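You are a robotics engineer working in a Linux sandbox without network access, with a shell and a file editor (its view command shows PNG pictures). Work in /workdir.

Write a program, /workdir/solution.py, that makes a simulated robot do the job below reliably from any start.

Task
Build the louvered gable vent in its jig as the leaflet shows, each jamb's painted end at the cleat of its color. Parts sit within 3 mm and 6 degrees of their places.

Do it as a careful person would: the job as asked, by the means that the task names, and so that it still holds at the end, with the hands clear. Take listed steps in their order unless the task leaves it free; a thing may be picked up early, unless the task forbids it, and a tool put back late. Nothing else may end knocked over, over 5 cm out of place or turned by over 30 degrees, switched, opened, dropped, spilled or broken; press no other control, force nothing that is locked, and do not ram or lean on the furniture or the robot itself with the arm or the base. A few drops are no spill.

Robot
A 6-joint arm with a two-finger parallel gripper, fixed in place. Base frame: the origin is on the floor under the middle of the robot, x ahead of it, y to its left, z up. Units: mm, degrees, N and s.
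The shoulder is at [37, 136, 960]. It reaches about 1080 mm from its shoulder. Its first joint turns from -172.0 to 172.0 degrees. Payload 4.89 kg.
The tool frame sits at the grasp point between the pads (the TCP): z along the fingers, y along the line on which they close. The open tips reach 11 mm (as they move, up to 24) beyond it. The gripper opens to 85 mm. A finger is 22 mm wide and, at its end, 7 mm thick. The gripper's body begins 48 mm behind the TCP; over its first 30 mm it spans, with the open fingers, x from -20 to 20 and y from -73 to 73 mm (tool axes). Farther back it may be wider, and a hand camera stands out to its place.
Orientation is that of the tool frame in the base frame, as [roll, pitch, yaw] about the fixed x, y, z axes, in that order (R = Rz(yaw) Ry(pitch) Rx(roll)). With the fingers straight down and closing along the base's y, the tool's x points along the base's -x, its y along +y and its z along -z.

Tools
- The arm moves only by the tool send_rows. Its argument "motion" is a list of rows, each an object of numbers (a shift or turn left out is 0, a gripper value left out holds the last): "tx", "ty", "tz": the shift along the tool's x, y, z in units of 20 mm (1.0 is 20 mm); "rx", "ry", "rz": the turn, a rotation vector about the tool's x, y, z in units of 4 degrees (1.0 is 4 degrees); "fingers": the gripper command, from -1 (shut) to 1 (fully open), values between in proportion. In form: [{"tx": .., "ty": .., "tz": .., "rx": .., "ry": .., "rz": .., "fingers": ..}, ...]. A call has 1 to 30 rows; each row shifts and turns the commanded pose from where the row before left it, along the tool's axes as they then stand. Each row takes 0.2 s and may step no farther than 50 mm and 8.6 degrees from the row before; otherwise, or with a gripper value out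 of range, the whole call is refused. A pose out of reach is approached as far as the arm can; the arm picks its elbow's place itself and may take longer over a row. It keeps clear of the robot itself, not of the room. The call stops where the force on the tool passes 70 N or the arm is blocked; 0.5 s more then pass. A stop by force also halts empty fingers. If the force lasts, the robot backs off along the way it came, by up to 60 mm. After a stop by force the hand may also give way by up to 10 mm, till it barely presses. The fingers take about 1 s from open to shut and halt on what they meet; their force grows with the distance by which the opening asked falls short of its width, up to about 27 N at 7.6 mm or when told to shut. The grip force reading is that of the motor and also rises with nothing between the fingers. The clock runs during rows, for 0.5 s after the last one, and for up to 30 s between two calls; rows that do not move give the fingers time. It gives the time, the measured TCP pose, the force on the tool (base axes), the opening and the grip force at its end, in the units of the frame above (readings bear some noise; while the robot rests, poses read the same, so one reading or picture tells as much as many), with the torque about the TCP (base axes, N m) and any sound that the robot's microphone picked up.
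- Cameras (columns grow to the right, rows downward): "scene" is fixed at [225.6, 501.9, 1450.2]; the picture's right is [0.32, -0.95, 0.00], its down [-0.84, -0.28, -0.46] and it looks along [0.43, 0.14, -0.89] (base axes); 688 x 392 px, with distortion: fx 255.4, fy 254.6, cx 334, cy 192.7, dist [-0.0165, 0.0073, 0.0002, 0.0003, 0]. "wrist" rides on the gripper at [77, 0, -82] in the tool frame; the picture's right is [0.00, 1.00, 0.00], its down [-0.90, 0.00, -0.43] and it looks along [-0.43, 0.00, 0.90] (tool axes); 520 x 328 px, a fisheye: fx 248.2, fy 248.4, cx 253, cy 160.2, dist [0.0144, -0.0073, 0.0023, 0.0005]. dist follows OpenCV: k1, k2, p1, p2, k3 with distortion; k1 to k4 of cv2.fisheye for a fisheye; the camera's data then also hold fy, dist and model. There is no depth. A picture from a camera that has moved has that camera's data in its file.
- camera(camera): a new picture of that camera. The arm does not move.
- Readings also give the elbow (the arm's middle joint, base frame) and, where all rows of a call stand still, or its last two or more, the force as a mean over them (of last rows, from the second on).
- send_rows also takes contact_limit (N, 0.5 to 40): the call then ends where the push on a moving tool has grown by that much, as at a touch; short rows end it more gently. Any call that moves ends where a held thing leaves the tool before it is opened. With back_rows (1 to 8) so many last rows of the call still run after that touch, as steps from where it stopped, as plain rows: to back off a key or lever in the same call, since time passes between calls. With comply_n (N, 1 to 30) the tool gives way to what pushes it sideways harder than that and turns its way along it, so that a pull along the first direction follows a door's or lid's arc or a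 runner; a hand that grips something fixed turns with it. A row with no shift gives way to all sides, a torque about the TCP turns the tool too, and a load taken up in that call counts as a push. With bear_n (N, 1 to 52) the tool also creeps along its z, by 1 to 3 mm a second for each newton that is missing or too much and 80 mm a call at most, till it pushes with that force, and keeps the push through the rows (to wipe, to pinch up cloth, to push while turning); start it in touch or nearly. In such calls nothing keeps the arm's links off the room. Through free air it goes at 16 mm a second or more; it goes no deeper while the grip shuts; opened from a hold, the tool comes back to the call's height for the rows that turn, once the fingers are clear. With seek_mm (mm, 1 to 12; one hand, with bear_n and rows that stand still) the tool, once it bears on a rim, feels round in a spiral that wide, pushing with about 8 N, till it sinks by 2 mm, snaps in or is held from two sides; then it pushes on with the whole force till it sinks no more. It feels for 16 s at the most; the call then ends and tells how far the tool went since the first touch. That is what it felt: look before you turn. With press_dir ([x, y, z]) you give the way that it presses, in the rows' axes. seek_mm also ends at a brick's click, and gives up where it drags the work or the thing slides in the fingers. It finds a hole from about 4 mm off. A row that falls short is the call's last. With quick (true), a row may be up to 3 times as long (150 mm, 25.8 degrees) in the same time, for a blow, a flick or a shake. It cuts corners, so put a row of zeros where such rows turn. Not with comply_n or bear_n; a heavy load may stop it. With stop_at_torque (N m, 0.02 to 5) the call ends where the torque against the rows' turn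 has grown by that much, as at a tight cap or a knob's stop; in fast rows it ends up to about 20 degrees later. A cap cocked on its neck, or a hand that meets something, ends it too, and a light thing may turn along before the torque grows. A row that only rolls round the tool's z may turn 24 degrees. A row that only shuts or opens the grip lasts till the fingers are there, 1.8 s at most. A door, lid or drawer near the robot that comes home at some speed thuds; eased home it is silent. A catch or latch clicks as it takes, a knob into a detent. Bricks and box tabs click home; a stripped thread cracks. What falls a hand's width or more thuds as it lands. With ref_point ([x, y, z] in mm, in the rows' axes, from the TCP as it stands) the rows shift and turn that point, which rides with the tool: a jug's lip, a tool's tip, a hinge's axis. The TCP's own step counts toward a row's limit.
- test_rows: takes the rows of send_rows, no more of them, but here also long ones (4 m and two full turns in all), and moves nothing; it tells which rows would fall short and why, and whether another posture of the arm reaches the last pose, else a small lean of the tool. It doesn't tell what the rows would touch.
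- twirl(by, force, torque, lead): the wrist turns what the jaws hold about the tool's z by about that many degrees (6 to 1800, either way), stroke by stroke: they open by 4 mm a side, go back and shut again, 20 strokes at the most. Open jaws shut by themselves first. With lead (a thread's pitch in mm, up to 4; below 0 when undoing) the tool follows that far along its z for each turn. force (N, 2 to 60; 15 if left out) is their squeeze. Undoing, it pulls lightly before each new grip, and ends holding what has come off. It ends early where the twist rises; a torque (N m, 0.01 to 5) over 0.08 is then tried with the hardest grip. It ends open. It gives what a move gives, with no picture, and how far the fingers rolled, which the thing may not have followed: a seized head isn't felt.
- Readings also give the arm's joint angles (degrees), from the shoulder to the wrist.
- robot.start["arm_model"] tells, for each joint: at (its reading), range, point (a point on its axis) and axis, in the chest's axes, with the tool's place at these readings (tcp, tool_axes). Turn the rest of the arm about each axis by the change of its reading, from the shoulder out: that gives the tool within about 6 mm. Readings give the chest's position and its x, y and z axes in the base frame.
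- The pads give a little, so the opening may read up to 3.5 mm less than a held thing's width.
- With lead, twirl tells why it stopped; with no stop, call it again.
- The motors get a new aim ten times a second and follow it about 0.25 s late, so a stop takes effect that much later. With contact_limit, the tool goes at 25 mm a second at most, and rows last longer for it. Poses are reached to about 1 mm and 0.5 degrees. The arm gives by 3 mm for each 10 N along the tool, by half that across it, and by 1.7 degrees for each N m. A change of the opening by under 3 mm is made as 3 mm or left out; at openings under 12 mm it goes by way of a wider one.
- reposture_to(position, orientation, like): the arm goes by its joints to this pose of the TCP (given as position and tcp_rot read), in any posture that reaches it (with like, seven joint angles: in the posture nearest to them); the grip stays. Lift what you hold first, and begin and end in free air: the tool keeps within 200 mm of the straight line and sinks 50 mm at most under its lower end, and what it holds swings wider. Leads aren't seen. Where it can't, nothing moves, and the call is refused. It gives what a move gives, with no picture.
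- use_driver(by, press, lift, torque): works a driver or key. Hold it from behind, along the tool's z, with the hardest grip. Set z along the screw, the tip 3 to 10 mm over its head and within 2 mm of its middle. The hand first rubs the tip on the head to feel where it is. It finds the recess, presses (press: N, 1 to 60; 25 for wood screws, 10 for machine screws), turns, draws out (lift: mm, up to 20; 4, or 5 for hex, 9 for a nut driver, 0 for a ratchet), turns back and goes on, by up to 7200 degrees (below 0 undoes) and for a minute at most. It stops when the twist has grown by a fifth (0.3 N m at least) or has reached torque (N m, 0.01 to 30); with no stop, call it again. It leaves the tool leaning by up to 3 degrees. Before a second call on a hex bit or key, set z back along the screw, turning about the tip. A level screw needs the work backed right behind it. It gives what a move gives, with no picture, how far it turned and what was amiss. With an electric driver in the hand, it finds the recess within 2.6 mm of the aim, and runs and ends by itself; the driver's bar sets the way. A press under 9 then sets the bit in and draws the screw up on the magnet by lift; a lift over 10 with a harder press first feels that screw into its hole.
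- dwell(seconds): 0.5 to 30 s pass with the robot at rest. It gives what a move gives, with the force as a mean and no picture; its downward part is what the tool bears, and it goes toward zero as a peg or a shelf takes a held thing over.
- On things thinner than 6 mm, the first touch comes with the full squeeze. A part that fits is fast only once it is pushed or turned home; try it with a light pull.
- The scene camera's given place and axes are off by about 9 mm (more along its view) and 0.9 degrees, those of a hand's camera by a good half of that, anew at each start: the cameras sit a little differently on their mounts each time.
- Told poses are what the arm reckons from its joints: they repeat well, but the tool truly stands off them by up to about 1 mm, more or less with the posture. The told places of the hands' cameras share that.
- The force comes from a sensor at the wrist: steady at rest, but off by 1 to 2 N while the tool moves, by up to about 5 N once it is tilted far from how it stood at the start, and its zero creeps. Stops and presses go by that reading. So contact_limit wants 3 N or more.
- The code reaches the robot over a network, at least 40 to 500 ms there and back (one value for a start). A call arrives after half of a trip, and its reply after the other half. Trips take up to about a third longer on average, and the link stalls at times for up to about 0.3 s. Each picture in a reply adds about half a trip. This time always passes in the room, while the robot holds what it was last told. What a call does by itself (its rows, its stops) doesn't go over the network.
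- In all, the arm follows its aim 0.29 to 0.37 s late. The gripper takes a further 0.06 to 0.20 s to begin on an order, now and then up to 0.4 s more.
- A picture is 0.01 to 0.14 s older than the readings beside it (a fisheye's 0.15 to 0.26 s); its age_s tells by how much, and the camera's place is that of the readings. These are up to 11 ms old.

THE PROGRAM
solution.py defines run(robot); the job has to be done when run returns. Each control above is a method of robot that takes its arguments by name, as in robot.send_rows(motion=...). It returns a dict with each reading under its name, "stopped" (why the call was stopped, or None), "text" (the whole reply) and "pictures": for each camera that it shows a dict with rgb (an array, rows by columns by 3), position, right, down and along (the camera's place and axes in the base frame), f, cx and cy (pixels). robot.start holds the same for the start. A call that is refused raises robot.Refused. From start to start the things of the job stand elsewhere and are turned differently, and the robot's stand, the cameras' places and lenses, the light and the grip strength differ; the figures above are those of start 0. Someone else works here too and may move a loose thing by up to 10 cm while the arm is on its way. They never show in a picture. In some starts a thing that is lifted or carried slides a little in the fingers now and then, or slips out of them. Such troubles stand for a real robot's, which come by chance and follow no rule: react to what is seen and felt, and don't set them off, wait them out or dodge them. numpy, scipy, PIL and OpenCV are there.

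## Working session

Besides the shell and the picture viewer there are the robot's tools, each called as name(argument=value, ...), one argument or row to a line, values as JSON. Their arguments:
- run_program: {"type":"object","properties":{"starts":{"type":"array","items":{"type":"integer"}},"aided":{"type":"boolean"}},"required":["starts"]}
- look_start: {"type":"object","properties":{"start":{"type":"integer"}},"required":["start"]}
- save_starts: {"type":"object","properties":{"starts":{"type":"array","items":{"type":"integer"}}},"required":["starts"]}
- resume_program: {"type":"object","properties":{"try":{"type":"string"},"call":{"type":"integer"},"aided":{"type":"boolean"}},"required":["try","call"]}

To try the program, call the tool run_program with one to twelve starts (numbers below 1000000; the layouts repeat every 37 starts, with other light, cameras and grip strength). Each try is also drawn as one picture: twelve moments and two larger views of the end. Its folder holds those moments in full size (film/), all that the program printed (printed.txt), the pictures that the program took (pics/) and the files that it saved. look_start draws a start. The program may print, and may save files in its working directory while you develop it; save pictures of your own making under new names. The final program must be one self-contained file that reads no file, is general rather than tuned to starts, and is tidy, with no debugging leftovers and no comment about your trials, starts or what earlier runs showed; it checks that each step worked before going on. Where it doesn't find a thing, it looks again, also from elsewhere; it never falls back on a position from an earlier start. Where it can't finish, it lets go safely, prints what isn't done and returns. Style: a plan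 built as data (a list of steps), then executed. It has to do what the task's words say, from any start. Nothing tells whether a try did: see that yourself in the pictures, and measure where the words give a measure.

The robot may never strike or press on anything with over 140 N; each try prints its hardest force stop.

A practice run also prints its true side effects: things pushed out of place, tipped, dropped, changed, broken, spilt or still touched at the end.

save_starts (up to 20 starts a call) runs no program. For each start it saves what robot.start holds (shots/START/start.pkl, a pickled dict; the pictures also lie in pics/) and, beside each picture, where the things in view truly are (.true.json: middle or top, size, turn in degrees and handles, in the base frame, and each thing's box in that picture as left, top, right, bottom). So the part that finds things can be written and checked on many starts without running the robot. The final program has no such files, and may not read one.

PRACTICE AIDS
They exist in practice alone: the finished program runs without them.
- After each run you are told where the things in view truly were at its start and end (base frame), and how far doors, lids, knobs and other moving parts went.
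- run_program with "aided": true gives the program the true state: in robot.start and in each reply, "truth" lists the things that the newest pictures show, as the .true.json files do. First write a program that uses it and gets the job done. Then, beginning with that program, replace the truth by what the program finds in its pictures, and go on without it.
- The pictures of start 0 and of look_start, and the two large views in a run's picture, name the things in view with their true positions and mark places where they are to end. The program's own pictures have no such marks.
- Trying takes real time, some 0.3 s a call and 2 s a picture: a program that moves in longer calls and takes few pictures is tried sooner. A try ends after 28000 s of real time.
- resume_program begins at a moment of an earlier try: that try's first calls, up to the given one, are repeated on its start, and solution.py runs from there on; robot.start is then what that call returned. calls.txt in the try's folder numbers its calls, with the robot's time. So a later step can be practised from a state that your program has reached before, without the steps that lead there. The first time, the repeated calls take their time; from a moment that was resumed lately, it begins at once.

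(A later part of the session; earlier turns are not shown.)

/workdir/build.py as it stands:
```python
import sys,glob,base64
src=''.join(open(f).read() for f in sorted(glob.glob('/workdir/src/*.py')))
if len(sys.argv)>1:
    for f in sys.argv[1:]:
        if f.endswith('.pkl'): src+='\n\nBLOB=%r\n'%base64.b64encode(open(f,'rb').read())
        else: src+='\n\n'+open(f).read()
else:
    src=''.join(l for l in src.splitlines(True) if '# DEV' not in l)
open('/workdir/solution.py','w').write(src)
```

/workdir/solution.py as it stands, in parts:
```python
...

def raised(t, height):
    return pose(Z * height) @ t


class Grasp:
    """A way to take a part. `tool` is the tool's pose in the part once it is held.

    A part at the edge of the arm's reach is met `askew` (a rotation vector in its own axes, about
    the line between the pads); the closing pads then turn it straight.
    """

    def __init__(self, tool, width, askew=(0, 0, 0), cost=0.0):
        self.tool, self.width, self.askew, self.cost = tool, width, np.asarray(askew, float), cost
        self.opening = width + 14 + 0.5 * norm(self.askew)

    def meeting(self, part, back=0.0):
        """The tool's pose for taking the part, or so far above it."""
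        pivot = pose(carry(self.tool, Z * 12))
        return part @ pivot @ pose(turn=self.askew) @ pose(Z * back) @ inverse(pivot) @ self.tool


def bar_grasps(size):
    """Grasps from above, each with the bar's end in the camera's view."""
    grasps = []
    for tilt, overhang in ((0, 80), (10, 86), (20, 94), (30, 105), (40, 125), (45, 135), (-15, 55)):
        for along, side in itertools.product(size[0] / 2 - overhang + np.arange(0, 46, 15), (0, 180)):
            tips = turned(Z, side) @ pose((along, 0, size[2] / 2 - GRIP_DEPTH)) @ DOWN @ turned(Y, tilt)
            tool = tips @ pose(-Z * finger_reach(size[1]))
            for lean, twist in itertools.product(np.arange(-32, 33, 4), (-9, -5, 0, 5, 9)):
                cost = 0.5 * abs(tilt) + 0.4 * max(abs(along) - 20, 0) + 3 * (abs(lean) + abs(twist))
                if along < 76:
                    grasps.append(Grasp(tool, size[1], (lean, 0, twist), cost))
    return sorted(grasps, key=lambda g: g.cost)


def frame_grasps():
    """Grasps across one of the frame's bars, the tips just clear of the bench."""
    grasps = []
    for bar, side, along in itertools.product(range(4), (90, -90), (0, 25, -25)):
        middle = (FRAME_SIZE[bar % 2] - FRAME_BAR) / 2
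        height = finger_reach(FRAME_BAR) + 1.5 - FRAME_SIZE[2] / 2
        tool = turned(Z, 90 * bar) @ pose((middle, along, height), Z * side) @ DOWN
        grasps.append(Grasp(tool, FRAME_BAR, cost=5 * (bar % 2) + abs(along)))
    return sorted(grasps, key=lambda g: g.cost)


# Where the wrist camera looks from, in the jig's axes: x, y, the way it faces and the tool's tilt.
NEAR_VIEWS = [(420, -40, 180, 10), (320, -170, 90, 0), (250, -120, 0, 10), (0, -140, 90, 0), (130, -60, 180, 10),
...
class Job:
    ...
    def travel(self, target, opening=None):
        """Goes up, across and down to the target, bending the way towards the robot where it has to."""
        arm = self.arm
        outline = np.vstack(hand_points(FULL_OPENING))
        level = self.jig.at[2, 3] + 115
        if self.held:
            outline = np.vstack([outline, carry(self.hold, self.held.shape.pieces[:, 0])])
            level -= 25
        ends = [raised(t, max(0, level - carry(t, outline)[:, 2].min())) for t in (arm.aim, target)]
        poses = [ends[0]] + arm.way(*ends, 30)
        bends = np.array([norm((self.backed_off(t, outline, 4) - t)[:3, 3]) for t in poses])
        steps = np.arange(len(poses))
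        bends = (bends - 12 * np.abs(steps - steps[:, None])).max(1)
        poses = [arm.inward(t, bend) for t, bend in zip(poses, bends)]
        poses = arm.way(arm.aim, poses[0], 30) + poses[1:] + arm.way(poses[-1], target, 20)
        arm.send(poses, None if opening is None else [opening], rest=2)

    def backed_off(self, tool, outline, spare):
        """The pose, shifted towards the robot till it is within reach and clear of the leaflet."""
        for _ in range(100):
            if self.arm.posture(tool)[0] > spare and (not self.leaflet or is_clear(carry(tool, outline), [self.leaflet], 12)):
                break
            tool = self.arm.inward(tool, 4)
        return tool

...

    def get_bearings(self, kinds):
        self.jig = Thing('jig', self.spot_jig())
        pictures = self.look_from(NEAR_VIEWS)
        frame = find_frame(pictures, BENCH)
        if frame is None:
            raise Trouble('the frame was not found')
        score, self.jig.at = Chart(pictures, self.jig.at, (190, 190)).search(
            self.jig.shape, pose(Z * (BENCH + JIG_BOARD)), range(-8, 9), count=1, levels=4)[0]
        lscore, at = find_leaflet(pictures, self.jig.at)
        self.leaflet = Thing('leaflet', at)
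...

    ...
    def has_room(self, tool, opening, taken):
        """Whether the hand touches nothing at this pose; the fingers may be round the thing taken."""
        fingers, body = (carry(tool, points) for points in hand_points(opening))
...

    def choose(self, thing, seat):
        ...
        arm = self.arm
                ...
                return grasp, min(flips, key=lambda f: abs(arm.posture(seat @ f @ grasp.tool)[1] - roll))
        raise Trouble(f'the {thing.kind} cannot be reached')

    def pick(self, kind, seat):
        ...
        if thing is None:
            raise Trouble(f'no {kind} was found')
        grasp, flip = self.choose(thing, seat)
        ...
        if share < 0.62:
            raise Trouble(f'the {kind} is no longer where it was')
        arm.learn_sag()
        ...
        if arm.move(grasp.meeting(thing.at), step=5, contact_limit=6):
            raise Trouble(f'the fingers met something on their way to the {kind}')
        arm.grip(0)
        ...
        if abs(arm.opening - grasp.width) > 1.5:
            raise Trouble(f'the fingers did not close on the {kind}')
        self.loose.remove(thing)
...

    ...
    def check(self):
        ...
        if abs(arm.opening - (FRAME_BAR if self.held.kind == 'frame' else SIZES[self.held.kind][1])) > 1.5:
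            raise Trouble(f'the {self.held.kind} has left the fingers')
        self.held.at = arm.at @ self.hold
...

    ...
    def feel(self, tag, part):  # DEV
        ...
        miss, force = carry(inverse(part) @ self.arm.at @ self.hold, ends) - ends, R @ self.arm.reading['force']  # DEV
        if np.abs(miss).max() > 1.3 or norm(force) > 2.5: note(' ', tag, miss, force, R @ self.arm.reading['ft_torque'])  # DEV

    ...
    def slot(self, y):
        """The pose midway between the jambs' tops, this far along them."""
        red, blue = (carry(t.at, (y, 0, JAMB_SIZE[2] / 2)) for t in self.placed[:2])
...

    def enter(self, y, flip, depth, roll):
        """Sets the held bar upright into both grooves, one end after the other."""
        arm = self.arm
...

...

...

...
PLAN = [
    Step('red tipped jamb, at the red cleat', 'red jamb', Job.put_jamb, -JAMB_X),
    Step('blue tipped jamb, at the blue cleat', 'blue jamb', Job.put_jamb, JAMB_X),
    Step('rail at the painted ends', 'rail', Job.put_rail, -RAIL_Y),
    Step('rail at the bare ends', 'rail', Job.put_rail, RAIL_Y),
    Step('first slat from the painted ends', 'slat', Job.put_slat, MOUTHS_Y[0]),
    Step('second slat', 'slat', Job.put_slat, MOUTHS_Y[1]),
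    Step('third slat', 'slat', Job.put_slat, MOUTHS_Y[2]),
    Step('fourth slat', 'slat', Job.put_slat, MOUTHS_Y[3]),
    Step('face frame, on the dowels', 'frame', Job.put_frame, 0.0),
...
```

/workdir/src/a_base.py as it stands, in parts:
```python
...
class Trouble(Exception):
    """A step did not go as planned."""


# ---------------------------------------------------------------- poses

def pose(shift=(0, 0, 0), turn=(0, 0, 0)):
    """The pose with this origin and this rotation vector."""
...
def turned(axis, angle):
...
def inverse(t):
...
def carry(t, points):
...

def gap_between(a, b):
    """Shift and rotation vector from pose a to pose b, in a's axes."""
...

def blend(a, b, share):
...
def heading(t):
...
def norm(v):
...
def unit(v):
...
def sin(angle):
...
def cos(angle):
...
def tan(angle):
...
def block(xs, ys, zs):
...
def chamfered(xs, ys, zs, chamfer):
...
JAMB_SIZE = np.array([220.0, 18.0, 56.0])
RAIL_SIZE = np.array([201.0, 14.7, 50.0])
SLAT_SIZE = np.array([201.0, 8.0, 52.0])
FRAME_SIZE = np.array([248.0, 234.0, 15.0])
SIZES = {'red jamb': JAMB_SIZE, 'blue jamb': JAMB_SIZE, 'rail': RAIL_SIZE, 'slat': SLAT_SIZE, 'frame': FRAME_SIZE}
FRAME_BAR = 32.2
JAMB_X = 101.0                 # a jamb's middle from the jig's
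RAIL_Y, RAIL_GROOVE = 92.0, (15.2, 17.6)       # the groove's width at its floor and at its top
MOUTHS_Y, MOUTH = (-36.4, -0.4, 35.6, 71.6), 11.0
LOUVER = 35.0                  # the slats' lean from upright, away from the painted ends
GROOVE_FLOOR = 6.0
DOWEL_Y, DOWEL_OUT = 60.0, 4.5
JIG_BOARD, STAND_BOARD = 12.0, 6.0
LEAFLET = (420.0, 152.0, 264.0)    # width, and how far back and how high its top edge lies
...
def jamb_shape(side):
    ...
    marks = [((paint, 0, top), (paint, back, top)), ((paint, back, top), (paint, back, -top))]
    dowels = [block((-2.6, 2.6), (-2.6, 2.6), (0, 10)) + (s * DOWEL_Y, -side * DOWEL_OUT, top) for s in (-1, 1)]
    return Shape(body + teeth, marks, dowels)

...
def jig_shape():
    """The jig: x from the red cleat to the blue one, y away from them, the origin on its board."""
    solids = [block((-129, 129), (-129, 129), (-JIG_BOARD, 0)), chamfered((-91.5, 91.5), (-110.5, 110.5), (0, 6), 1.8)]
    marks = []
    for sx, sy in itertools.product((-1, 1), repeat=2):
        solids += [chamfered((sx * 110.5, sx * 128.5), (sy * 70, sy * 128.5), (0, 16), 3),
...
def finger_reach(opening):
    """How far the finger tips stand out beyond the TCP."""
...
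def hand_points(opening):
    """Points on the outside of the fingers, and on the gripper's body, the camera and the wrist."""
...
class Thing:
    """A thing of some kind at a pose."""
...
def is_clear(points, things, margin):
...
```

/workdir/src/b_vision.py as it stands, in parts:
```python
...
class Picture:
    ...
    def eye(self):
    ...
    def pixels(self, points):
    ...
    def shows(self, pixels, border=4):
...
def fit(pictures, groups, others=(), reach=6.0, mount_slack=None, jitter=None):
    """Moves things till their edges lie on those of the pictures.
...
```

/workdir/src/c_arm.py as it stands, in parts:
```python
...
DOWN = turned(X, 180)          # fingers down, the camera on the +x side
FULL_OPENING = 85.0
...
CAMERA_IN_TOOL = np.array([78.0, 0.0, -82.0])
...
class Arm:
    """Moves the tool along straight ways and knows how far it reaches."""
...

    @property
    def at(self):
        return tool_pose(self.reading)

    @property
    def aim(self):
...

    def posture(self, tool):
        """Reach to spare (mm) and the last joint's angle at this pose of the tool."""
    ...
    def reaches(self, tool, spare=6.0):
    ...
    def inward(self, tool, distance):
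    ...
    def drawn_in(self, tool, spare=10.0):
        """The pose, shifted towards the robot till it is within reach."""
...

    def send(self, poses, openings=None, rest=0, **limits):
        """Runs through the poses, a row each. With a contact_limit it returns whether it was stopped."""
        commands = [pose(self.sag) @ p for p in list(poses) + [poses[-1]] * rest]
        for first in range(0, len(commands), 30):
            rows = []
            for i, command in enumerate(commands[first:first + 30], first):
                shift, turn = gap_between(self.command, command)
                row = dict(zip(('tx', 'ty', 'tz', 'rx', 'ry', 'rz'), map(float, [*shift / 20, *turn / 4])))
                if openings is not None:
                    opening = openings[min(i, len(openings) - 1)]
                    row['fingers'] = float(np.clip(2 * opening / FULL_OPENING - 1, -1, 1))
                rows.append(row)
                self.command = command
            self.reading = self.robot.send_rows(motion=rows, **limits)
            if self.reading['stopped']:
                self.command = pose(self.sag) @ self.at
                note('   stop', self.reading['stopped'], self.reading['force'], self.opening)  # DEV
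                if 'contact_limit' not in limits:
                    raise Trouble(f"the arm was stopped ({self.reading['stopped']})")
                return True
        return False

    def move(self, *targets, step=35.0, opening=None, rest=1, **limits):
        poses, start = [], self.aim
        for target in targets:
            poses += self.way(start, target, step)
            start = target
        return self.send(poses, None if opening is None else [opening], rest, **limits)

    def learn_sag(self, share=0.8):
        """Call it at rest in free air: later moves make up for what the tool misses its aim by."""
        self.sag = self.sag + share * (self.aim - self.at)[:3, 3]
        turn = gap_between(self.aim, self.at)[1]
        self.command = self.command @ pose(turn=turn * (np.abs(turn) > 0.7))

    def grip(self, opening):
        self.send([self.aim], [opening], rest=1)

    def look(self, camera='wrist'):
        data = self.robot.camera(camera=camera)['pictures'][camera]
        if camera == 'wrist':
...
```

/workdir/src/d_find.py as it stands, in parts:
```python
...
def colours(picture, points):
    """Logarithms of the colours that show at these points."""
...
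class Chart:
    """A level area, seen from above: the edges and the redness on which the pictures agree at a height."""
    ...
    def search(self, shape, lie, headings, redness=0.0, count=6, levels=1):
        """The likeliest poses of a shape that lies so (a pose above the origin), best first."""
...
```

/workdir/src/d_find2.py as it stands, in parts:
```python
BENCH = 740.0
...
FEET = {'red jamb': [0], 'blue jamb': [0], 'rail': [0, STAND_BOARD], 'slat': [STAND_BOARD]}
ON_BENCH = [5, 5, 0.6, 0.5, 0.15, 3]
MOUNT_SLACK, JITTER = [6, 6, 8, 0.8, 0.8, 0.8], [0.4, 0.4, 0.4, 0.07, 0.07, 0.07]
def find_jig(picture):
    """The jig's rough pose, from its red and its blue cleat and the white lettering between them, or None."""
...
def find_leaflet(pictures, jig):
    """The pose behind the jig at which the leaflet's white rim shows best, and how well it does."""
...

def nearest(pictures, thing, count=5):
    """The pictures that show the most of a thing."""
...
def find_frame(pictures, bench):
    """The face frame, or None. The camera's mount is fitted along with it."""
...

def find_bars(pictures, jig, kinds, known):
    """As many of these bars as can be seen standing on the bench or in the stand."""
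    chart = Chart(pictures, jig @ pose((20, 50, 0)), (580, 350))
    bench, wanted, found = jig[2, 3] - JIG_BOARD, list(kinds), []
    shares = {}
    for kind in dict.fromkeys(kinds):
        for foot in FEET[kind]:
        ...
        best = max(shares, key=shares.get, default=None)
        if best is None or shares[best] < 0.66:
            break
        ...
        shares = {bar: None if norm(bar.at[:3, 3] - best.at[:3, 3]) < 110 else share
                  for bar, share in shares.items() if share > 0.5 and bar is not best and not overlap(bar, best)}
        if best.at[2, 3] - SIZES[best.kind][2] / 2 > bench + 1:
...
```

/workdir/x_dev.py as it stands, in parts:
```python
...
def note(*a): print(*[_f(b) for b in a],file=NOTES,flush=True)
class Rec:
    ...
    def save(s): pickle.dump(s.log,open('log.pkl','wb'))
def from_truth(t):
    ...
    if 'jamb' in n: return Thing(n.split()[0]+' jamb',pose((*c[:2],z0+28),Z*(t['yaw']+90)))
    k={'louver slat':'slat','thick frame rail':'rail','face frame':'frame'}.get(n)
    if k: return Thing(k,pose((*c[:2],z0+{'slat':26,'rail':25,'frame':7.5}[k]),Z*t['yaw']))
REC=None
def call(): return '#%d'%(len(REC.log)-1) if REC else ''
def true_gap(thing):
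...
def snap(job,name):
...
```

```bash
cd /workdir && cp -r src src_v2 && python - <<'EOF'
import re
p='src/a_base.py'; s=open(p).read()
s=s.replace('''    """A step did not go as planned."""
''','''    """A step did not go as planned."""


class Misplaced(Trouble):
    """A part is not where it was last seen."""
''')
s=s.replace('''def gap_between(a, b):''','''def raised(t, height):
    return pose(Z * height) @ t


def gap_between(a, b):''')
s=s.replace('''DOWEL_Y, DOWEL_OUT = 60.0, 4.5
JIG_BOARD, STAND_BOARD = 12.0, 6.0''','''DOWEL_Y, DOWEL_OUT, DOWEL_HEIGHT = 60.0, 4.5, 10.0
JIG_BOARD, JIG_PANEL, STAND_BOARD = 12.0, 6.0, 6.0''')
s=s.replace('''    dowels = [block((-2.6, 2.6), (-2.6, 2.6), (0, 10)) + (s * DOWEL_Y, -side * DOWEL_OUT, top) for s in (-1, 1)]
''','''    dowel = block((-2.6, 2.6), (-2.6, 2.6), (0, DOWEL_HEIGHT))
    dowels = [dowel + (s * DOWEL_Y, -side * DOWEL_OUT, top) for s in (-1, 1)]
''')
s=s.replace('''    solids = [block((-129, 129), (-129, 129), (-JIG_BOARD, 0)), chamfered((-91.5, 91.5), (-110.5, 110.5), (0, 6), 1.8)]
''','''    solids = [block((-129, 129), (-129, 129), (-JIG_BOARD, 0)),
              chamfered((-91.5, 91.5), (-110.5, 110.5), (0, JIG_PANEL), 1.8)]
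''')
open(p,'w').write(s)

p='src/c_arm.py'; s=open(p).read()
a=s.index('    def send(self'); b=s.index('    def look(self')
s=s[:a]+'''    def send(self, poses, openings=None, rest=0, **limits):
        """Runs through the poses, a row each. With a contact_limit it returns whether it touched something."""
        commands = [pose(self.sag) @ p for p in list(poses) + [poses[-1]] * rest]
        for first in range(0, len(commands), 30):
            line = [self.command] + commands[first:first + 30]
            rows = []
            for i, (before, after) in enumerate(zip(line, line[1:]), first):
                shift, turn = gap_between(before, after)
                rows.append(dict(zip(('tx', 'ty', 'tz', 'rx', 'ry', 'rz'), map(float, [*shift / 20, *turn / 4]))))
                if openings is not None:
                    opening = openings[min(i, len(openings) - 1)]
                    rows[-1]['fingers'] = float(np.clip(2 * opening / FULL_OPENING - 1, -1, 1))
            try:
                self.reading = self.robot.send_rows(motion=rows, **limits)
            except self.robot.Refused as refusal:
                raise Trouble(f'a move was refused ({refusal})') from refusal
            self.command, why = line[-1], self.reading['stopped']
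            if why and "on the row's line" in why:
                passed = [blend(a, b, share) for a, b in zip(line, line[1:]) for share in np.linspace(0, 1, 21)]
                tcp = self.at[:3, 3]
                self.command = min(passed, key=lambda t: norm(t[:3, 3] - tcp))
            elif why:
                self.command = self.at
            if why:
                if 'contact_limit' not in limits or 'as much as was asked' not in why:
                    raise Trouble(f'the arm {why}')
                return True
        return False

    def move(self, *targets, step=35.0, opening=None, rest=1, **limits):
        poses, start = [], self.aim
        for target in targets:
            poses += self.way(start, target, step)
            start = target
        return self.send(poses, None if opening is None else [opening], rest, **limits)

    def press(self, target, force, step=2.5):
        """Goes for the target till something firm stops the tool. Returns how far short of it the tool stays."""
        way = unit((target - self.aim)[:3, 3])
        for _ in range(15):
            before = self.at
            if not self.move(target, step=step, contact_limit=force) or (self.at - before)[:3, 3] @ way < 0.7:
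                break
            note('    touch', (target - self.at)[:3, 3] @ way, self.reading['force'])  # DEV
        return (target - self.at)[:3, 3] @ way

    def learn_sag(self, share=0.8):
        """Call it at rest in free air: later moves make up for what the tool misses its aim by."""
        self.sag = self.sag + share * (self.aim - self.at)[:3, 3]
        self.command = self.command @ pose(turn=0.5 * share * gap_between(self.aim, self.at)[1])

    def grip(self, opening):
        self.send([self.aim], [opening], rest=1)

'''+s[b:]
s=s.replace('''    def posture(self, tool):''','''    @property
    def force(self):
        return np.array(self.reading['force'])

    def posture(self, tool):''')
open(p,'w').write(s)

p='src/d_find2.py'; s=open(p).read()
s=s.replace('''def nearest(pictures''','''def end_shows(picture, bar):
    """Whether the end of a gripped bar lies where it should, as far as the picture tells."""
    length, width, height = SIZES[bar.kind]
    along = np.sign(picture.tool[:3, 0] @ bar.at[:3, 0]) * (length / 2 + np.arange(-4.5, 4.6, 0.5))
    across = {'red jamb': 4.7, 'blue jamb': -4.7}.get(bar.kind, 0) + np.linspace(-2.3, 2.3, 5)
    strip = carry(bar.at, block(along, across, [height / 2])).reshape(len(along), -1, 3)
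    colour = colours(picture, strip).mean(1)
    note('   end', norm(colour[6:] - colour[:-6]).max(), picture.shows(picture.pixels(strip), 1).all())  # DEV
    return norm(colour[6:] - colour[:-6]).max() > 0.2 or not picture.shows(picture.pixels(strip), 1).all()


def nearest(pictures''')
s=s.replace('''def find_bars(pictures, jig, kinds, known):
    """As many of these bars as can be seen standing on the bench or in the stand."""
    chart = Chart(pictures, jig @ pose((20, 50, 0)), (580, 350))
    bench, wanted, found = jig[2, 3] - JIG_BOARD, list(kinds), []
    shares = {}
''','''def find_bars(pictures, jig, kinds, known, hints=()):
    """As many of these bars as can be seen standing on the bench or in the stand. Hints are tried too."""
    chart = Chart(pictures, jig @ pose((70, 50, 0)), (590, 420))
    bench, wanted, found = jig[2, 3] - JIG_BOARD, list(kinds), []
    shares = dict.fromkeys(hints)
''')
s=s.replace('shares[best] < 0.66','shares[best] < SEEN').replace('if share > 0.5 and','if share > 0.45 and')
s=s.replace('''ON_BENCH = [5''','''SEEN = 0.55                    # the share of a part's edges that has to show
ON_BENCH = [5''')
open(p,'w').write(s)
EOF
cat > src/e_job.py <<'EOF'


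# ---------------------------------------------------------------- grasps

GRIP_DEPTH = 24.0


class Grasp:
    """A way to take a part. `tool` is the tool's pose in the part once it is held.

    A part at the edge of the arm's reach is met `askew` (a rotation vector in its own axes, about
    the line between the pads); the closing pads then turn it straight.
    """

    def __init__(self, tool, width, askew=(0, 0, 0), cost=0.0):
        self.tool, self.width, self.askew, self.cost = tool, width, np.asarray(askew, float), cost
        self.opening = width + 14 + 0.5 * norm(self.askew)

    def meeting(self, part, back=0.0):
        """The tool's pose for taking the part, or so far above it."""
        pivot = pose(carry(self.tool, Z * 12))
        return part @ pivot @ pose(turn=self.askew) @ pose(Z * back) @ inverse(pivot) @ self.tool


def bar_grasps(size):
    """Grasps from above, each with the bar's end in the camera's view."""
    grasps = []
    for tilt, overhang in ((0, 80), (10, 86), (20, 94), (30, 105), (40, 125), (45, 135), (-15, 55)):
        for along, side in itertools.product(size[0] / 2 - overhang + np.arange(0, 46, 15), (0, 180)):
            tips = turned(Z, side) @ pose((along, 0, size[2] / 2 - GRIP_DEPTH)) @ DOWN @ turned(Y, tilt)
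            tool = tips @ pose(-Z * finger_reach(size[1]))
            for lean, twist in itertools.product(np.arange(-32, 33, 4), (-9, -5, 0, 5, 9)):
                cost = 0.5 * abs(tilt) + 0.4 * max(abs(along) - 20, 0) + 3 * (abs(lean) + abs(twist))
                if along < 76:
                    grasps.append(Grasp(tool, size[1], (lean, 0, twist), cost))
    return sorted(grasps, key=lambda g: g.cost)


def frame_grasps():
    """Grasps across one of the frame's bars, the tips just clear of the bench."""
    grasps = []
    for bar, side, along in itertools.product(range(4), (90, -90), (0, 25, -25)):
        middle = (FRAME_SIZE[bar % 2] - FRAME_BAR) / 2
        height = finger_reach(FRAME_BAR) + 1.5 - FRAME_SIZE[2] / 2
        tool = turned(Z, 90 * bar) @ pose((middle, along, height), Z * side) @ DOWN
        grasps.append(Grasp(tool, FRAME_BAR, cost=5 * (bar % 2) + abs(along)))
    return sorted(grasps, key=lambda g: g.cost)


# ---------------------------------------------------------------- the job

# How far off a known pose may be, along and about the thing's own axes.
AT_PICK = [5, 5, 0.1, 0.3, 0.05, 3]
IN_HAND = [5, 0.3, 0.1, 0.1, 0.05, 0.15]
FRAME_IN_HAND = [4, 4, 0.2, 0.1, 0.1, 0.5]
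SLIDING = [5, 0.5, 6, 0.1, 4, 0.3]
IN_JIG = [0.8, 0.8, 0.05, 0.05, 0.02, 0.2]
DRIFT = [1, 1, 0.6, 0.08, 0.08, 0.15]

# Where the wrist camera looks from, in the jig's axes: x, y, the way it faces and the tool's tilt.
NEAR_VIEWS = [(420, -40, 180, 10), (320, -170, 90, 0), (250, -120, 0, 10), (0, -140, 90, 0), (130, -60, 180, 10),
              (-230, 0, 180, 10), (-330, -110, 90, 0), (-130, -80, 0, 10), (-420, 0, 0, 10)]
FAR_VIEWS = [(-110, 110, 0, 10), (130, 130, 0, 10), (370, 150, 180, 10)]
VIEW_SHIFTS = [(0, 0, 290), (50, -50, 330), (-50, 30, 260), (0, -90, 370)]

TEETH_Y = (-18.4, 17.6)        # where a bar can rest across the jambs, clear of mouths and dowels
ATTEMPTS = 7


class Job:
    def __init__(self, robot, kinds):
        self.arm = Arm(robot)
        self.kinds = kinds
        self.jig, self.leaflet, self.loose, self.placed = None, None, [], []
        self.held = None
        self.hold = None           # the held part's pose in the tool
        self.source = None         # where it was taken from, and the grasp
        self.surveys = 0

    @property
    def things(self):
        return [t for t in (self.jig, self.leaflet, self.held) if t] + self.placed + self.loose

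    @property
    def bench(self):
        return self.jig.at[2, 3] - JIG_BOARD

    # ------------------------------------------------------------ getting about

    def travel(self, target, opening=None):
        """Goes up, across and down to the target, bending the way towards the robot where it has to."""
        arm = self.arm
        outline = np.vstack(hand_points(FULL_OPENING))
        if self.held:
            outline = np.vstack([outline, carry(self.hold, self.held.shape.pieces[:, 0])])
        level = self.jig.at[2, 3] + 115
        ends = [raised(t, max(0, level - carry(t, outline)[:, 2].min())) for t in (arm.aim, target)]
        poses = [ends[0]] + arm.way(*ends, 30)
        bends = np.array([norm((self.backed_off(t, outline, 4) - t)[:3, 3]) for t in poses])
        steps = np.arange(len(poses))
        bends = (bends - 12 * np.abs(steps - steps[:, None])).max(1)
        poses = [arm.inward(t, bend) for t, bend in zip(poses, bends)]
        poses = arm.way(arm.aim, poses[0], 30) + poses[1:] + arm.way(poses[-1], target, 20)
        arm.send(poses, None if opening is None else [opening], rest=2)

    def backed_off(self, tool, outline, spare):
        """The pose, shifted towards the robot till it is within reach and clear of the leaflet."""
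        leaflets = [self.leaflet] if self.leaflet else []
        for _ in range(100):
            if self.arm.posture(tool)[0] > spare and is_clear(carry(tool, outline), leaflets, 12):
                break
            tool = self.arm.inward(tool, 4)
        return tool

    def look_from(self, views, shift):
        pictures = []
        for x, y, facing, tilt in views:
            camera = self.jig.at @ pose(np.add((x, y, 0), shift), Z * (facing + 180)) @ DOWN @ turned(Y, tilt)
            tool = self.backed_off(camera @ pose(-CAMERA_IN_TOOL), np.vstack(hand_points(FULL_OPENING)), 20)
            self.travel(tool, FULL_OPENING)
            pictures.append(self.arm.look())
        return pictures

    # ------------------------------------------------------------ finding

    def jig_sightings(self):
        """Rough poses of the jig: from the scene camera, then from a sweep of the wrist camera."""
        arm = self.arm
        bearing = np.degrees(np.arctan2(*(arm.at[:3, 3] - arm.hub)[1::-1]))
        yield find_jig(arm.look('scene'))
        for swing in (0, 25, 50, 75, -25, -50):
            arm.move(arm.drawn_in(raised(arm.aim, max(0, BENCH + 330 - arm.aim[2, 3]))),
                     pose((*arm.hub[:2], BENCH + 330), Z * (bearing + swing)) @ pose(X * 560, Z * 180) @ DOWN, rest=2)
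            yield find_jig(arm.look())
            yield find_jig(arm.look('scene'))

    def get_bearings(self):
        """Finds the jig, the leaflet behind it and the parts, and learns how the wrist camera sits."""
        sightings = (at for at in self.jig_sightings() if at is not None)
        for rough, shift in zip(sightings, VIEW_SHIFTS):
            self.jig = Thing('jig', rough)
            pictures = self.look_from(NEAR_VIEWS, shift)
            frame = find_frame(pictures, BENCH)
            score, self.jig.at = Chart(pictures, rough, (190, 190)).search(
                self.jig.shape, pose(Z * (BENCH + JIG_BOARD)), range(-8, 9), count=1, levels=4)[0]
            if frame and score > 0.8:
                break
        else:
            raise Trouble('the jig or the face frame was not found')
        self.leaflet = Thing('leaflet', find_leaflet(pictures, self.jig.at)[1])
        pictures += self.look_from(FAR_VIEWS, shift)
        bars = [kind for kind in self.kinds if kind != 'frame']
        self.loose = [frame] + find_bars(pictures, self.jig.at, bars, [self.jig, frame])
        groups = [([t], [2, 2, 0.05, 0.05, 0.02, 1]) for t in self.loose]
        fit(pictures, [([self.jig] + self.loose, [2, 2, 1, 0.05, 0.05, 0.5])] + groups, (), 4, MOUNT_SLACK, JITTER)
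        note('bearings', score, len(self.loose), gap_between(np.eye(4), self.arm.mount), self.jig.at[:3, 3])  # DEV
        if len(self.loose) < len(self.kinds):
            self.survey()

    def survey(self):
        """Finds the loose parts anew, each time from other places."""
        self.surveys += 1
        pictures = self.look_from(NEAR_VIEWS + FAR_VIEWS, VIEW_SHIFTS[self.surveys % len(VIEW_SHIFTS)])
        bars = [kind for kind in self.kinds[len(self.placed):] if kind != 'frame']
        hints = [t for t in self.loose if t.kind != 'frame']
        frame = find_frame(pictures, self.bench)
        self.loose = [frame] if frame else []
        self.loose += find_bars(pictures, self.jig.at, bars, [self.jig] + self.placed + self.loose, hints)
        note('survey', [t.kind for t in self.loose])  # DEV

    # ------------------------------------------------------------ taking

    def has_room(self, tool, opening, taken):
        """Whether the hand touches nothing at this pose; the fingers may be round the thing taken."""
        fingers, body = (carry(tool, points) for points in hand_points(opening))
        hand = np.vstack([fingers, body])
        return (hand[:, 2].min() > self.bench + 1 and is_clear(hand, [self.leaflet], 8)
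                and is_clear(body, [taken], 4) and is_clear(hand, [t for t in self.things if t is not taken], 1.2))

    def choose(self, thing, seat):
        """The best grasp that serves both where the part is and at its seat, and the way round that it goes in."""
        arm = self.arm
        for grasp in frame_grasps() if thing.kind == 'frame' else bar_grasps(SIZES[thing.kind]):
            tool = grasp.meeting(thing.at)
            if not (arm.reaches(tool) and arm.reaches(grasp.meeting(thing.at, 35), 3)):
                continue
            flips = [np.eye(4)] if 'jamb' in thing.kind else [np.eye(4), turned(Z, 180)]
            flips = [f for f in flips if arm.reaches(seat @ f @ grasp.tool)
                     and self.has_room(seat @ f @ grasp.tool, grasp.width + 12, thing)]
            if flips and self.has_room(tool, grasp.opening, thing):
                roll = arm.posture(tool)[1]
                return grasp, min(flips, key=lambda f: abs(arm.posture(seat @ f @ grasp.tool)[1] - roll))
        raise Misplaced(f'the {thing.kind} cannot be reached')

    def pick(self, kind, seat, wary):
        """Takes the nearest loose part of a kind. If wary, it doubts the grip on the word of a picture alone."""
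        arm = self.arm
        thing = min((t for t in self.loose if t.kind == kind), key=lambda t: norm(t.at[:3, 3] - arm.hub), default=None)
        if thing is None:
            raise Misplaced(f'no {kind} was found')
        grasp, flip = self.choose(thing, seat)
        self.travel(arm.drawn_in(grasp.meeting(thing.at, 110 if kind == 'frame' else 60), 4), FULL_OPENING)
        share = fit([arm.look()], [([thing], AT_PICK)], self.things)[thing][0]
        note('pick', kind, grasp.cost, grasp.askew, share, call())  # DEV
        if share < (SEEN if wary else 0.7 * SEEN):
            raise Misplaced(f'the {kind} is no longer where it was')
        arm.learn_sag()
        arm.move(grasp.meeting(thing.at, 35), opening=grasp.opening, rest=3)
        arm.learn_sag()
        if arm.move(grasp.meeting(thing.at), step=5, contact_limit=6):
            raise Misplaced(f'the fingers met something on their way to the {kind}')
        arm.grip(0)
        if not -2 < arm.opening - grasp.width < 4:
            raise Misplaced(f'the fingers did not close on the {kind}')
        hold = self.hold_after(grasp.meeting(thing.at), inverse(flip @ grasp.tool))
        picture = arm.look()
        share, height = self.in_hand(picture, kind, hold)
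        if wary and not (share > SEEN if kind == 'frame' else end_shows(picture, Thing(kind, arm.at @ hold))):
            raise Misplaced(f'the {kind} was not gripped at the right place')
        self.loose.remove(thing)
        self.held, self.hold, self.source = thing, hold, (thing.at, grasp)
        arm.move(grasp.meeting(thing.at, 30 if thing.at[2, 2] > 0.95 else 60), step=6)
        self.mind_grip()
        sunk = height - self.in_hand(arm.look(), kind, hold)[1]
        note('   lifted', share, sunk, arm.opening)  # DEV
        if wary and sunk > 9:
            self.set_back()
            raise Trouble(f'the {kind} slid too far in the fingers')

    def hold_after(self, tool, hold):
        """A part's hold, given that the tool stands where it does and not quite at the pose meant."""
        shift, turn = gap_between(tool, self.arm.at)
        return inverse(pose(shift * (1, 0, 1), turn * Y)) @ hold

    def in_hand(self, picture, kind, hold):
        """How well a gripped part shows, and how much higher than its hold says."""
        part = Thing(kind, picture.tool @ hold)
        for reach in (8, 4):
            share = fit([picture], [([part], [2, 2, 6, 2, 2, 0.3] if kind == 'frame' else SLIDING)], (), reach)[part][0]
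        return share, (picture.tool @ hold @ inverse(part.at) @ picture.tool - picture.tool)[2, 3] * -1

    def is_holding(self):
        return self.held is not None and abs(self.arm.opening - self.source[1].width) < 2

    def mind_grip(self):
        if not self.is_holding():
            raise Trouble(f'the {self.held.kind} has left the fingers')

    def tool_for(self, part):
        return part @ inverse(self.hold)

    def set_back(self):
        """Returns the held part to where it was taken from."""
        arm = self.arm
        place, grasp = self.source
        if norm((grasp.meeting(place, 30) - arm.aim)[:3, 3]) > 5:
            self.travel(grasp.meeting(place, 60))
        arm.press(grasp.meeting(place, -1), 6)
        arm.grip(grasp.opening)
        self.give_up(place)

    def give_up(self, place):
        """Counts the held part as loose again, to be looked for at this place."""
        self.held.at = place
        self.loose.append(self.held)
        self.held = None

    # ------------------------------------------------------------ placing

    def settle(self, rest):
        """Rests the held part on a level support, grips it anew if it has slid, and looks how it sits."""
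        arm, part = self.arm, self.held
        self.travel(self.tool_for(raised(rest, 40)))
        self.mind_grip()
        arm.learn_sag()
        early = arm.press(self.tool_for(raised(rest, -5)), 4) - 5
        note(' settle', early, arm.force)  # DEV
        if early < -2.5:
            raise Trouble(f'the {part.kind} found nothing to rest on')
        if early > 1.5:
            arm.grip(self.source[1].width + 6)
            arm.move(self.tool_for(rest), step=4)
            arm.grip(0)
        self.mind_grip()
        part.at = arm.at @ self.hold_after(self.tool_for(rest), self.hold)
        was, jig = part.at, self.jig.at  # DEV
        f = (  # DEV
        self.look_at_jig([([part], FRAME_IN_HAND if part.kind == 'frame' else IN_HAND)])
        )  # DEV
        self.hold = inverse(arm.at) @ part.at
        note(' check', f[part], gap_between(was, part.at), 'jig', f[self.jig][0], gap_between(jig, self.jig.at)[0], true_gap(part), call())  # DEV

    def look_at_jig(self, groups=()):
        """Fits the jig, the parts in it and these groups to a new picture."""
        groups = [*groups, ([self.jig] + self.placed, DRIFT), *(([t], IN_JIG) for t in self.placed)]
        return fit([self.arm.look()], groups, self.things, reach=8)

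    def bring(self, part):
        """Lifts the held part off its support and brings it to a pose in free air, as exactly as the arm can."""
        arm, tool = self.arm, self.tool_for(part)
        ends = np.outer([-0.5, 0.5], X * SIZES[self.held.kind])
        arm.move(raised(arm.aim, 18), step=6)
        if arm.move(raised(tool, 10), step=5, contact_limit=6):
            raise Trouble(f'the {self.held.kind} met something on its way')
        for attempt in range(6):
            arm.learn_sag(0.7)
            if attempt:
                arm.move(raised(tool, 5) @ turned(Z, (-1) ** attempt), rest=0)
            arm.move(tool, step=3)
            miss = carry(inverse(part) @ arm.at @ self.hold, ends) - ends
            if np.abs(miss * (0.7, 1, 0.7)).max() < 0.6:
                break
        note('   bring', attempt, np.abs(miss).max())  # DEV
        self.mind_grip()

    def feel(self, tag, part):  # DEV
        ends = np.outer([-0.5, 0.5], X * SIZES[self.held.kind])  # DEV
        R = self.jig.at[:3, :3].T  # DEV
        miss, force = carry(inverse(part) @ self.arm.at @ self.hold, ends) - ends, R @ self.arm.reading['force']  # DEV
        if np.abs(miss).max() > 1.3 or norm(force) > 2.5: note(' ', tag, miss, force, R @ self.arm.reading['ft_torque'])  # DEV

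    def lower(self, seat):
        """Pushes the held part down to its seat."""
        high = self.arm.press(self.tool_for(raised(seat, -2)), 8, step=3.5) - 2
        note('   lower', high, self.arm.force)  # DEV
        if high > 2.5:
            raise Trouble(f'the {self.held.kind} does not go down')

    def press_home(self, spot, way):
        """Presses on a spot with the shut fingers, against the given way. Returns how far it stands out."""
        arm = self.arm
        tool = pose(spot + Z * finger_reach(0), Z * (heading(arm.aim @ turned(Z, 90)) + 90)) @ DOWN
        start = arm.drawn_in(pose(way * (25 if way[2] > 0.95 else 55)) @ tool, 4)
        arm.move(raised(start, max(0, (arm.aim - start)[2, 3])), start, opening=0, step=20, rest=5)
        arm.learn_sag()
        for force in (5, 15):
            proud = arm.press(pose(way * -4) @ tool, force, step=3.5) - 4
            note('   pat', proud, arm.force)  # DEV
            if proud < 1.5:
                break
        arm.move(raised(arm.aim, 30), step=15, rest=0)
        return proud

    def leave(self, seat, spots):
        """Draws the opened fingers off the part and feels, at these spots of it, that it is home."""
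        arm, part, way = self.arm, self.held, seat[:3, 2]
        part.at, self.held = seat, None
        arm.move(raised(arm.aim, 45), step=10, rest=0)
        proud = [self.press_home(spot, way) for spot in carry(seat, spots)]
        if np.abs(proud).max() > 2.5:
            part.at = pose(way * np.mean(proud)) @ seat
            self.loose.append(part)
            raise Trouble(f'the {part.kind} is not home')
        self.placed.append(part)
        arm.move(arm.drawn_in(raised(arm.aim, 30)), opening=FULL_OPENING, rest=5)
        f = (  # DEV
        self.look_at_jig()
        )  # DEV
        note(' placed', f[part], gap_between(self.jig.at, part.at)[0], true_gap(part), call())  # DEV

    def slot(self, y):
        """The pose midway between the jambs' tops, this far along them."""
        red, blue = (carry(t.at, (y, 0, JAMB_SIZE[2] / 2)) for t in self.placed[:2])
        return pose((red + blue) / 2, Z * np.degrees(np.arctan2(*(blue - red)[1::-1])))

    def enter(self, y, depth, roll):
        """Sets the held bar upright into both grooves, one end after the other."""
        arm = self.arm
        upright = pose(Z * SIZES[self.held.kind][2] / 2)
        self.settle(self.slot(TEETH_Y[y > 0]) @ upright)
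        side = np.sign(arm.at[:3, 0] @ self.jig.at[:3, 0])

        def bar(x, z, roll):
            return self.slot(y) @ pose((side * x, 0, z), Y * side * roll) @ upright

        self.bring(bar(-2.5, 4 + 100 * sin(roll), roll))
        free = arm.force
        for part in (bar(-2.5, 0, roll), bar(2, 0, roll), bar(2, -depth, 0), bar(0, -depth, 0)):
            arm.move(self.tool_for(part), step=2)
            self.feel('enter', part)  # DEV
        if (arm.force - free)[2] > 5:
            raise Trouble(f'the {self.held.kind} missed a groove')

    # ------------------------------------------------------------ the steps

    def jamb_seat(self, x):
        return self.jig.at @ pose((x, 0, JAMB_SIZE[2] / 2), Z * 90)

    def put_jamb(self, x):
        self.settle(raised(self.jamb_seat(x / 2), JIG_PANEL))
        seat = self.jamb_seat(x)
        self.bring(raised(seat, 20))
        self.lower(seat)
        self.arm.grip(JAMB_SIZE[1] + 16)
        self.leave(seat, [Z * JAMB_SIZE / 2])

    def rail_seat(self, y):
        return self.slot(y) @ pose(-Z * RAIL_SIZE / 2)

    def put_rail(self, y):
        self.enter(y, 4, 2.0)
        self.lower(self.rail_seat(y))
        self.arm.grip(RAIL_SIZE[1] + 12)
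        self.leave(self.rail_seat(y), [Z * RAIL_SIZE / 2])

    def slat_mouth(self, y):
        return self.slot(y) @ pose(Z * SLAT_SIZE / 2)

    def put_slat(self, y):
        """Leans the slat over the mouth's edge and lets it slide down its grooves."""
        arm = self.arm
        self.enter(y - 0.1, 2.5, 1.6)
        edge = self.slot(y) @ pose(-Y * MOUTH / 2)

        def tool(lean):
            return self.tool_for(edge @ turned(X, -lean) @ pose((0, 4.4, SLAT_SIZE[2] / 2 - 4.3)))

        lean = max([0] + [a for a in range(2, 23, 2)
                          if arm.reaches(tool(a + 4)) and self.has_room(tool(a + 4), 30, self.held)])
        free = arm.force
        arm.send([tool(a) for a in np.linspace(0, lean, 2 + lean // 3)], rest=1)
        self.feel('lean %d' % lean, tool(lean) @ self.hold)  # DEV
        if norm(arm.force - free) > 8:
            raise Trouble('the slat does not lean into its grooves')
        arm.grip(13)
        away = edge[:3, :3] @ (0, cos(lean), -sin(lean)) * (11 + 24 * tan(22 - lean))
        arm.send([pose(away * share) @ arm.aim for share in np.linspace(0, 1, 5)], np.linspace(13, 30, 5), rest=3)
        self.leave(self.slot(y) @ turned(X, -LOUVER) @ pose(-Z * 33), [(Z - Y) * SLAT_SIZE / 2])

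    def frame_seat(self, y):
        return self.slot(y) @ pose(Z * FRAME_SIZE / 2)

    def put_frame(self, y):
        arm = self.arm
        self.settle(raised(self.frame_seat(y - 14), DOWEL_HEIGHT))
        seat = self.frame_seat(y)
        self.bring(raised(seat, DOWEL_HEIGHT + 6))
        high = (  # DEV
        arm.press(self.tool_for(seat), 6, step=2)
        )  # DEV
        note('   lower', high, arm.force)  # DEV
        arm.grip(FRAME_BAR + 14)
        self.leave(seat, [(side * (FRAME_SIZE[0] - FRAME_BAR) / 2, 0, FRAME_SIZE[2] / 2) for side in (-1, 1)])

    # ------------------------------------------------------------ carrying on

    def carry_out(self, step):
        for attempt in range(ATTEMPTS):
            try:
                snap(self, call()[1:])  # DEV
                if not self.held:
                    self.pick(step.kind, step.seat(self, step.at), wary=attempt < 3)
                return step.put(self, step.at)
            except Trouble as trouble:
                print(f'{step.name}: {trouble}')
                note('TROUBLE', str(trouble), call(), self.arm.opening); self.arm.look(); self.arm.look('scene')  # DEV
                self.get_clear(keep=attempt % 3 < 2)
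                if isinstance(trouble, Misplaced):
                    self.survey()
        raise Trouble(f'given up after {ATTEMPTS} attempts')

    def get_clear(self, keep):
        """Takes the hand away from the work. A part that it still holds is kept or else put back."""
        arm = self.arm
        if self.is_holding():
            arm.move(arm.drawn_in(raised(arm.aim, 60)), step=8)
            if keep:
                return
            self.set_back()
        elif self.held:
            self.give_up(self.source[0])
        arm.grip(arm.opening + 8)
        arm.move(arm.drawn_in(arm.aim @ pose(-Z * 45)), step=10)

    def retire(self):
        """Leaves the empty hand well above the bench, on the robot's side of the jig."""
        self.get_clear(keep=False)
        if self.jig:
            self.travel(self.arm.inward(raised(self.arm.aim, 60), 150), FULL_OPENING)


# ---------------------------------------------------------------- the plan

Step = collections.namedtuple('Step', 'name kind seat put at')

PLAN = [
    Step('red tipped jamb', 'red jamb', Job.jamb_seat, Job.put_jamb, -JAMB_X),
    Step('blue tipped jamb', 'blue jamb', Job.jamb_seat, Job.put_jamb, JAMB_X),
    Step('rail at the painted ends', 'rail', Job.rail_seat, Job.put_rail, -RAIL_Y),
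    Step('rail at the bare ends', 'rail', Job.rail_seat, Job.put_rail, RAIL_Y),
    Step('first slat', 'slat', Job.slat_mouth, Job.put_slat, MOUTHS_Y[0]),
    Step('second slat', 'slat', Job.slat_mouth, Job.put_slat, MOUTHS_Y[1]),
    Step('third slat', 'slat', Job.slat_mouth, Job.put_slat, MOUTHS_Y[2]),
    Step('fourth slat', 'slat', Job.slat_mouth, Job.put_slat, MOUTHS_Y[3]),
    Step('face frame', 'frame', Job.frame_seat, Job.put_frame, 0.0),
]


def run(robot):
    job = Job(robot, [step.kind for step in PLAN])
    try:
        job.get_bearings()
        for step in PLAN:
            job.carry_out(step)
    except Trouble as trouble:
        print(f'Stopped: {trouble}.')
    try:
        job.retire()
    except Trouble as trouble:
        print(f'The hand could not be taken clear: {trouble}.')
    left = [step.name for step in PLAN[len(job.placed):]]
    print('Not done: ' + ', '.join(left) + '.' if left else 'The vent is built.')
EOF
cat > x_t.py <<'EOF'
run_job=run
def run(robot):
    global REC,NOTES
    NOTES=open('notes.txt','w')
    robot=REC=Rec(robot)
    try: run_job(robot)
    finally: robot.save()
EOF
python - <<'EOF'
p='/workdir/src/e_job.py'; s=open(p).read()
s=s.replace('''        return share, (picture.tool @ hold @ inverse(part.at) @ picture.tool - picture.tool)[2, 3] * -1
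''','''        between_pads = carry(inverse(hold), Z * 15)
        return share, (carry(part.at, between_pads) - carry(picture.tool, Z * 15))[2]
''')
s=s.replace("TEETH_Y[y > 0]","TEETH_Y[int(y > 0)]")
open(p,'w').write(s)
EOF
grep -h bearings runs/019*/notes.txt | cut -c1-20; python build.py x_dev.py x_t.py && python -c "import solution"
```

```text
bearings 1.89 0.35 (
bearings 1.52 0.31 (
bearings 1.71 0.36 (
bearings 1.57 0.30 (
bearings 1.61 0.32 (
bearings 1.56 0.34 (
bearings 1.63 0.35 (
bearings 1.55 0.34 (
bearings 1.72 0.40 (
bearings 1.65 0.37 (
```

run_program(
  starts=[90,96,91],
  aided=true,
)

```text
start 90: the program crashed; ended at 148 s after 53 calls; force stops 0; side effects: none; picture: runs/020_start90/film.png
truly, at the start (base frame, mm): red tipped jamb middle [333.0, 777.0, 773.0], turned -39.0 degrees; blue tipped jamb middle [546.0, 493.0, 773.0], turned -45.0 degrees; louver slat middle [623.0, 371.0, 772.0], turned -42.0 degrees; louver slat middle [653.0, 406.0, 772.0], turned -42.0 degrees; louver slat middle [684.0, 440.0, 772.0], turned -42.0 degrees; louver slat middle [714.0, 475.0, 772.0], turned -42.0 degrees; thick frame rail middle [745.0, 509.0, 771.0], turned -42.0 degrees; thick frame rail middle [775.0, 543.0, 771.0], turned -42.0 degrees; face frame middle [169.0, 866.0, 747.0], turned -120.0 degrees; red test cap middle [853.0, 145.0, 752.0], turned -130.0 degrees; slat stand middle [699.0, 457.0, 751.0], turned -42.0 degrees
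truly, at the end (base frame, mm): red tipped jamb middle [363.0, 735.0, 785.0], turned -40.0 degrees; blue tipped jamb middle [546.0, 493.0, 773.0], turned -45.0 degrees; louver slat middle [623.0, 371.0, 772.0], turned -42.0 degrees; louver slat middle [653.0, 406.0, 772.0], turned -42.0 degrees; louver slat middle [684.0, 440.0, 772.0], turned -42.0 degrees; louver slat middle [714.0, 475.0, 772.0], turned -42.0 degrees; thick frame rail middle [745.0, 509.0, 771.0], turned -42.0 degrees; thick frame rail middle [775.0, 543.0, 771.0], turned -42.0 degrees; face frame middle [169.0, 866.0, 747.0], turned -120.0 degrees; leaflet middle [670.0, 926.0, 873.0], turned -49.0 degrees
Traceback (most recent call last):
  File "solution.py", line 1420, in run
    try: run_job(robot)
         ~~~~~~~^^^^^^^
  File "solution.py", line 1363, in run
    job.carry_out(step)
    ~~~~~~~~~~~~~^^^^^^
  File "solution.py", line 1309, in carry_out
    snap(self, call()[1:])  # DEV
    ~~~~^^^^^^^^^^^^^^^^^^
  File "solution.py", line 1406, in snap
    pickle.dump(d,open('snap_%s.pkl'%name,'wb'))
    ~~~~~~~~~~~^^^^^^^^^^^^^^^^^^^^^^^^^^^^^^^^^
_pickle.PicklingError: Can't pickle <class '<run_path>.Grasp'>: import of module '<run_path>' failed

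start 96: the program crashed; ended at 119 s after 38 calls; force stops 0; side effects: none; picture: runs/020_start96/film.png
truly, at the start (base frame, mm): red tipped jamb middle [215.0, 675.0, 773.0], turned -33.0 degrees; blue tipped jamb middle [597.0, 671.0, 773.0], turned -128.0 degrees; louver slat middle [478.0, 351.0, 772.0], turned -43.0 degrees; louver slat middle [509.0, 385.0, 772.0], turned -43.0 degrees; louver slat middle [540.0, 418.0, 772.0], turned -43.0 degrees; louver slat middle [571.0, 452.0, 772.0], turned -43.0 degrees; thick frame rail middle [602.0, 486.0, 771.0], turned -43.0 degrees; thick frame rail middle [633.0, 520.0, 771.0], turned -43.0 degrees; face frame middle [120.0, 829.0, 747.0], turned -38.0 degrees
truly, at the end (base frame, mm): red tipped jamb middle [198.0, 654.0, 773.0], turned -35.0 degrees; blue tipped jamb middle [597.0, 671.0, 773.0], turned -128.0 degrees; louver slat middle [478.0, 351.0, 772.0], turned -43.0 degrees; louver slat middle [509.0, 385.0, 772.0], turned -43.0 degrees; louver slat middle [540.0, 418.0, 772.0], turned -43.0 degrees; louver slat middle [571.0, 452.0, 772.0], turned -43.0 degrees; thick frame rail middle [602.0, 486.0, 771.0], turned -43.0 degrees; thick frame rail middle [633.0, 520.0, 771.0], turned -43.0 degrees; face frame middle [120.0, 829.0, 747.0], turned -38.0 degrees
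red tipped jamb: the arm stopped in row 5: the held thing left the tool; the commanded pose is now the measured one
Traceback (most recent call last):
  File "solution.py", line 1420, in run
    try: run_job(robot)
         ~~~~~~~^^^^^^^
  File "solution.py", line 1363, in run
    job.carry_out(step)
    ~~~~~~~~~~~~~^^^^^^
  File "solution.py", line 1309, in carry_out
    snap(self, call()[1:])  # DEV
    ~~~~^^^^^^^^^^^^^^^^^^
  File "solution.py", line 1406, in snap
    pickle.dump(d,open('snap_%s.pkl'%name,'wb'))
    ~~~~~~~~~~~^^^^^^^^^^^^^^^^^^^^^^^^^^^^^^^^^
_pickle.PicklingError: Can't pickle <class '<run_path>.Grasp'>: import of module '<run_path>' failed

start 91: the program crashed; ended at 150 s after 49 calls; force stops 0; side effects: none; picture: runs/020_start91/film.png
truly, at the start (base frame, mm): red tipped jamb middle [483.0, 537.0, 773.0], turned -47.0 degrees; blue tipped jamb middle [732.0, 305.0, 773.0], turned -43.0 degrees; louver slat middle [672.0, 68.0, 772.0], turned -65.0 degrees; louver slat middle [713.0, 88.0, 772.0], turned -65.0 degrees; louver slat middle [755.0, 107.0, 772.0], turned -65.0 degrees; louver slat middle [797.0, 126.0, 772.0], turned -65.0 degrees; thick frame rail middle [839.0, 146.0, 771.0], turned -65.0 degrees; thick frame rail middle [880.0, 165.0, 771.0], turned -65.0 degrees; face frame middle [356.0, 654.0, 747.0], turned -146.0 degrees; slat stand middle [776.0, 117.0, 751.0], turned -65.0 degrees
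truly, at the end (base frame, mm): red tipped jamb middle [502.0, 464.0, 785.0], turned -50.0 degrees; blue tipped jamb middle [732.0, 305.0, 773.0], turned -43.0 degrees; louver slat middle [672.0, 68.0, 772.0], turned -65.0 degrees; louver slat middle [713.0, 88.0, 772.0], turned -65.0 degrees; louver slat middle [755.0, 107.0, 772.0], turned -65.0 degrees; louver slat middle [797.0, 126.0, 772.0], turned -65.0 degrees; thick frame rail middle [839.0, 146.0, 771.0], turned -65.0 degrees; thick frame rail middle [880.0, 165.0, 771.0], turned -65.0 degrees; face frame middle [356.0, 654.0, 747.0], turned -146.0 degrees; leaflet middle [797.0, 639.0, 873.0], turned -59.0 degrees
Traceback (most recent call last):
  File "solution.py", line 1420, in run
    try: run_job(robot)
         ~~~~~~~^^^^^^^
  File "solution.py", line 1363, in run
    job.carry_out(step)
    ~~~~~~~~~~~~~^^^^^^
  File "solution.py", line 1309, in carry_out
    snap(self, call()[1:])  # DEV
    ~~~~^^^^^^^^^^^^^^^^^^
  File "solution.py", line 1406, in snap
    pickle.dump(d,open('snap_%s.pkl'%name,'wb'))
    ~~~~~~~~~~~^^^^^^^^^^^^^^^^^^^^^^^^^^^^^^^^^
_pickle.PicklingError: Can't pickle <class '<run_path>.Grasp'>: import of module '<run_path>' failed
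```

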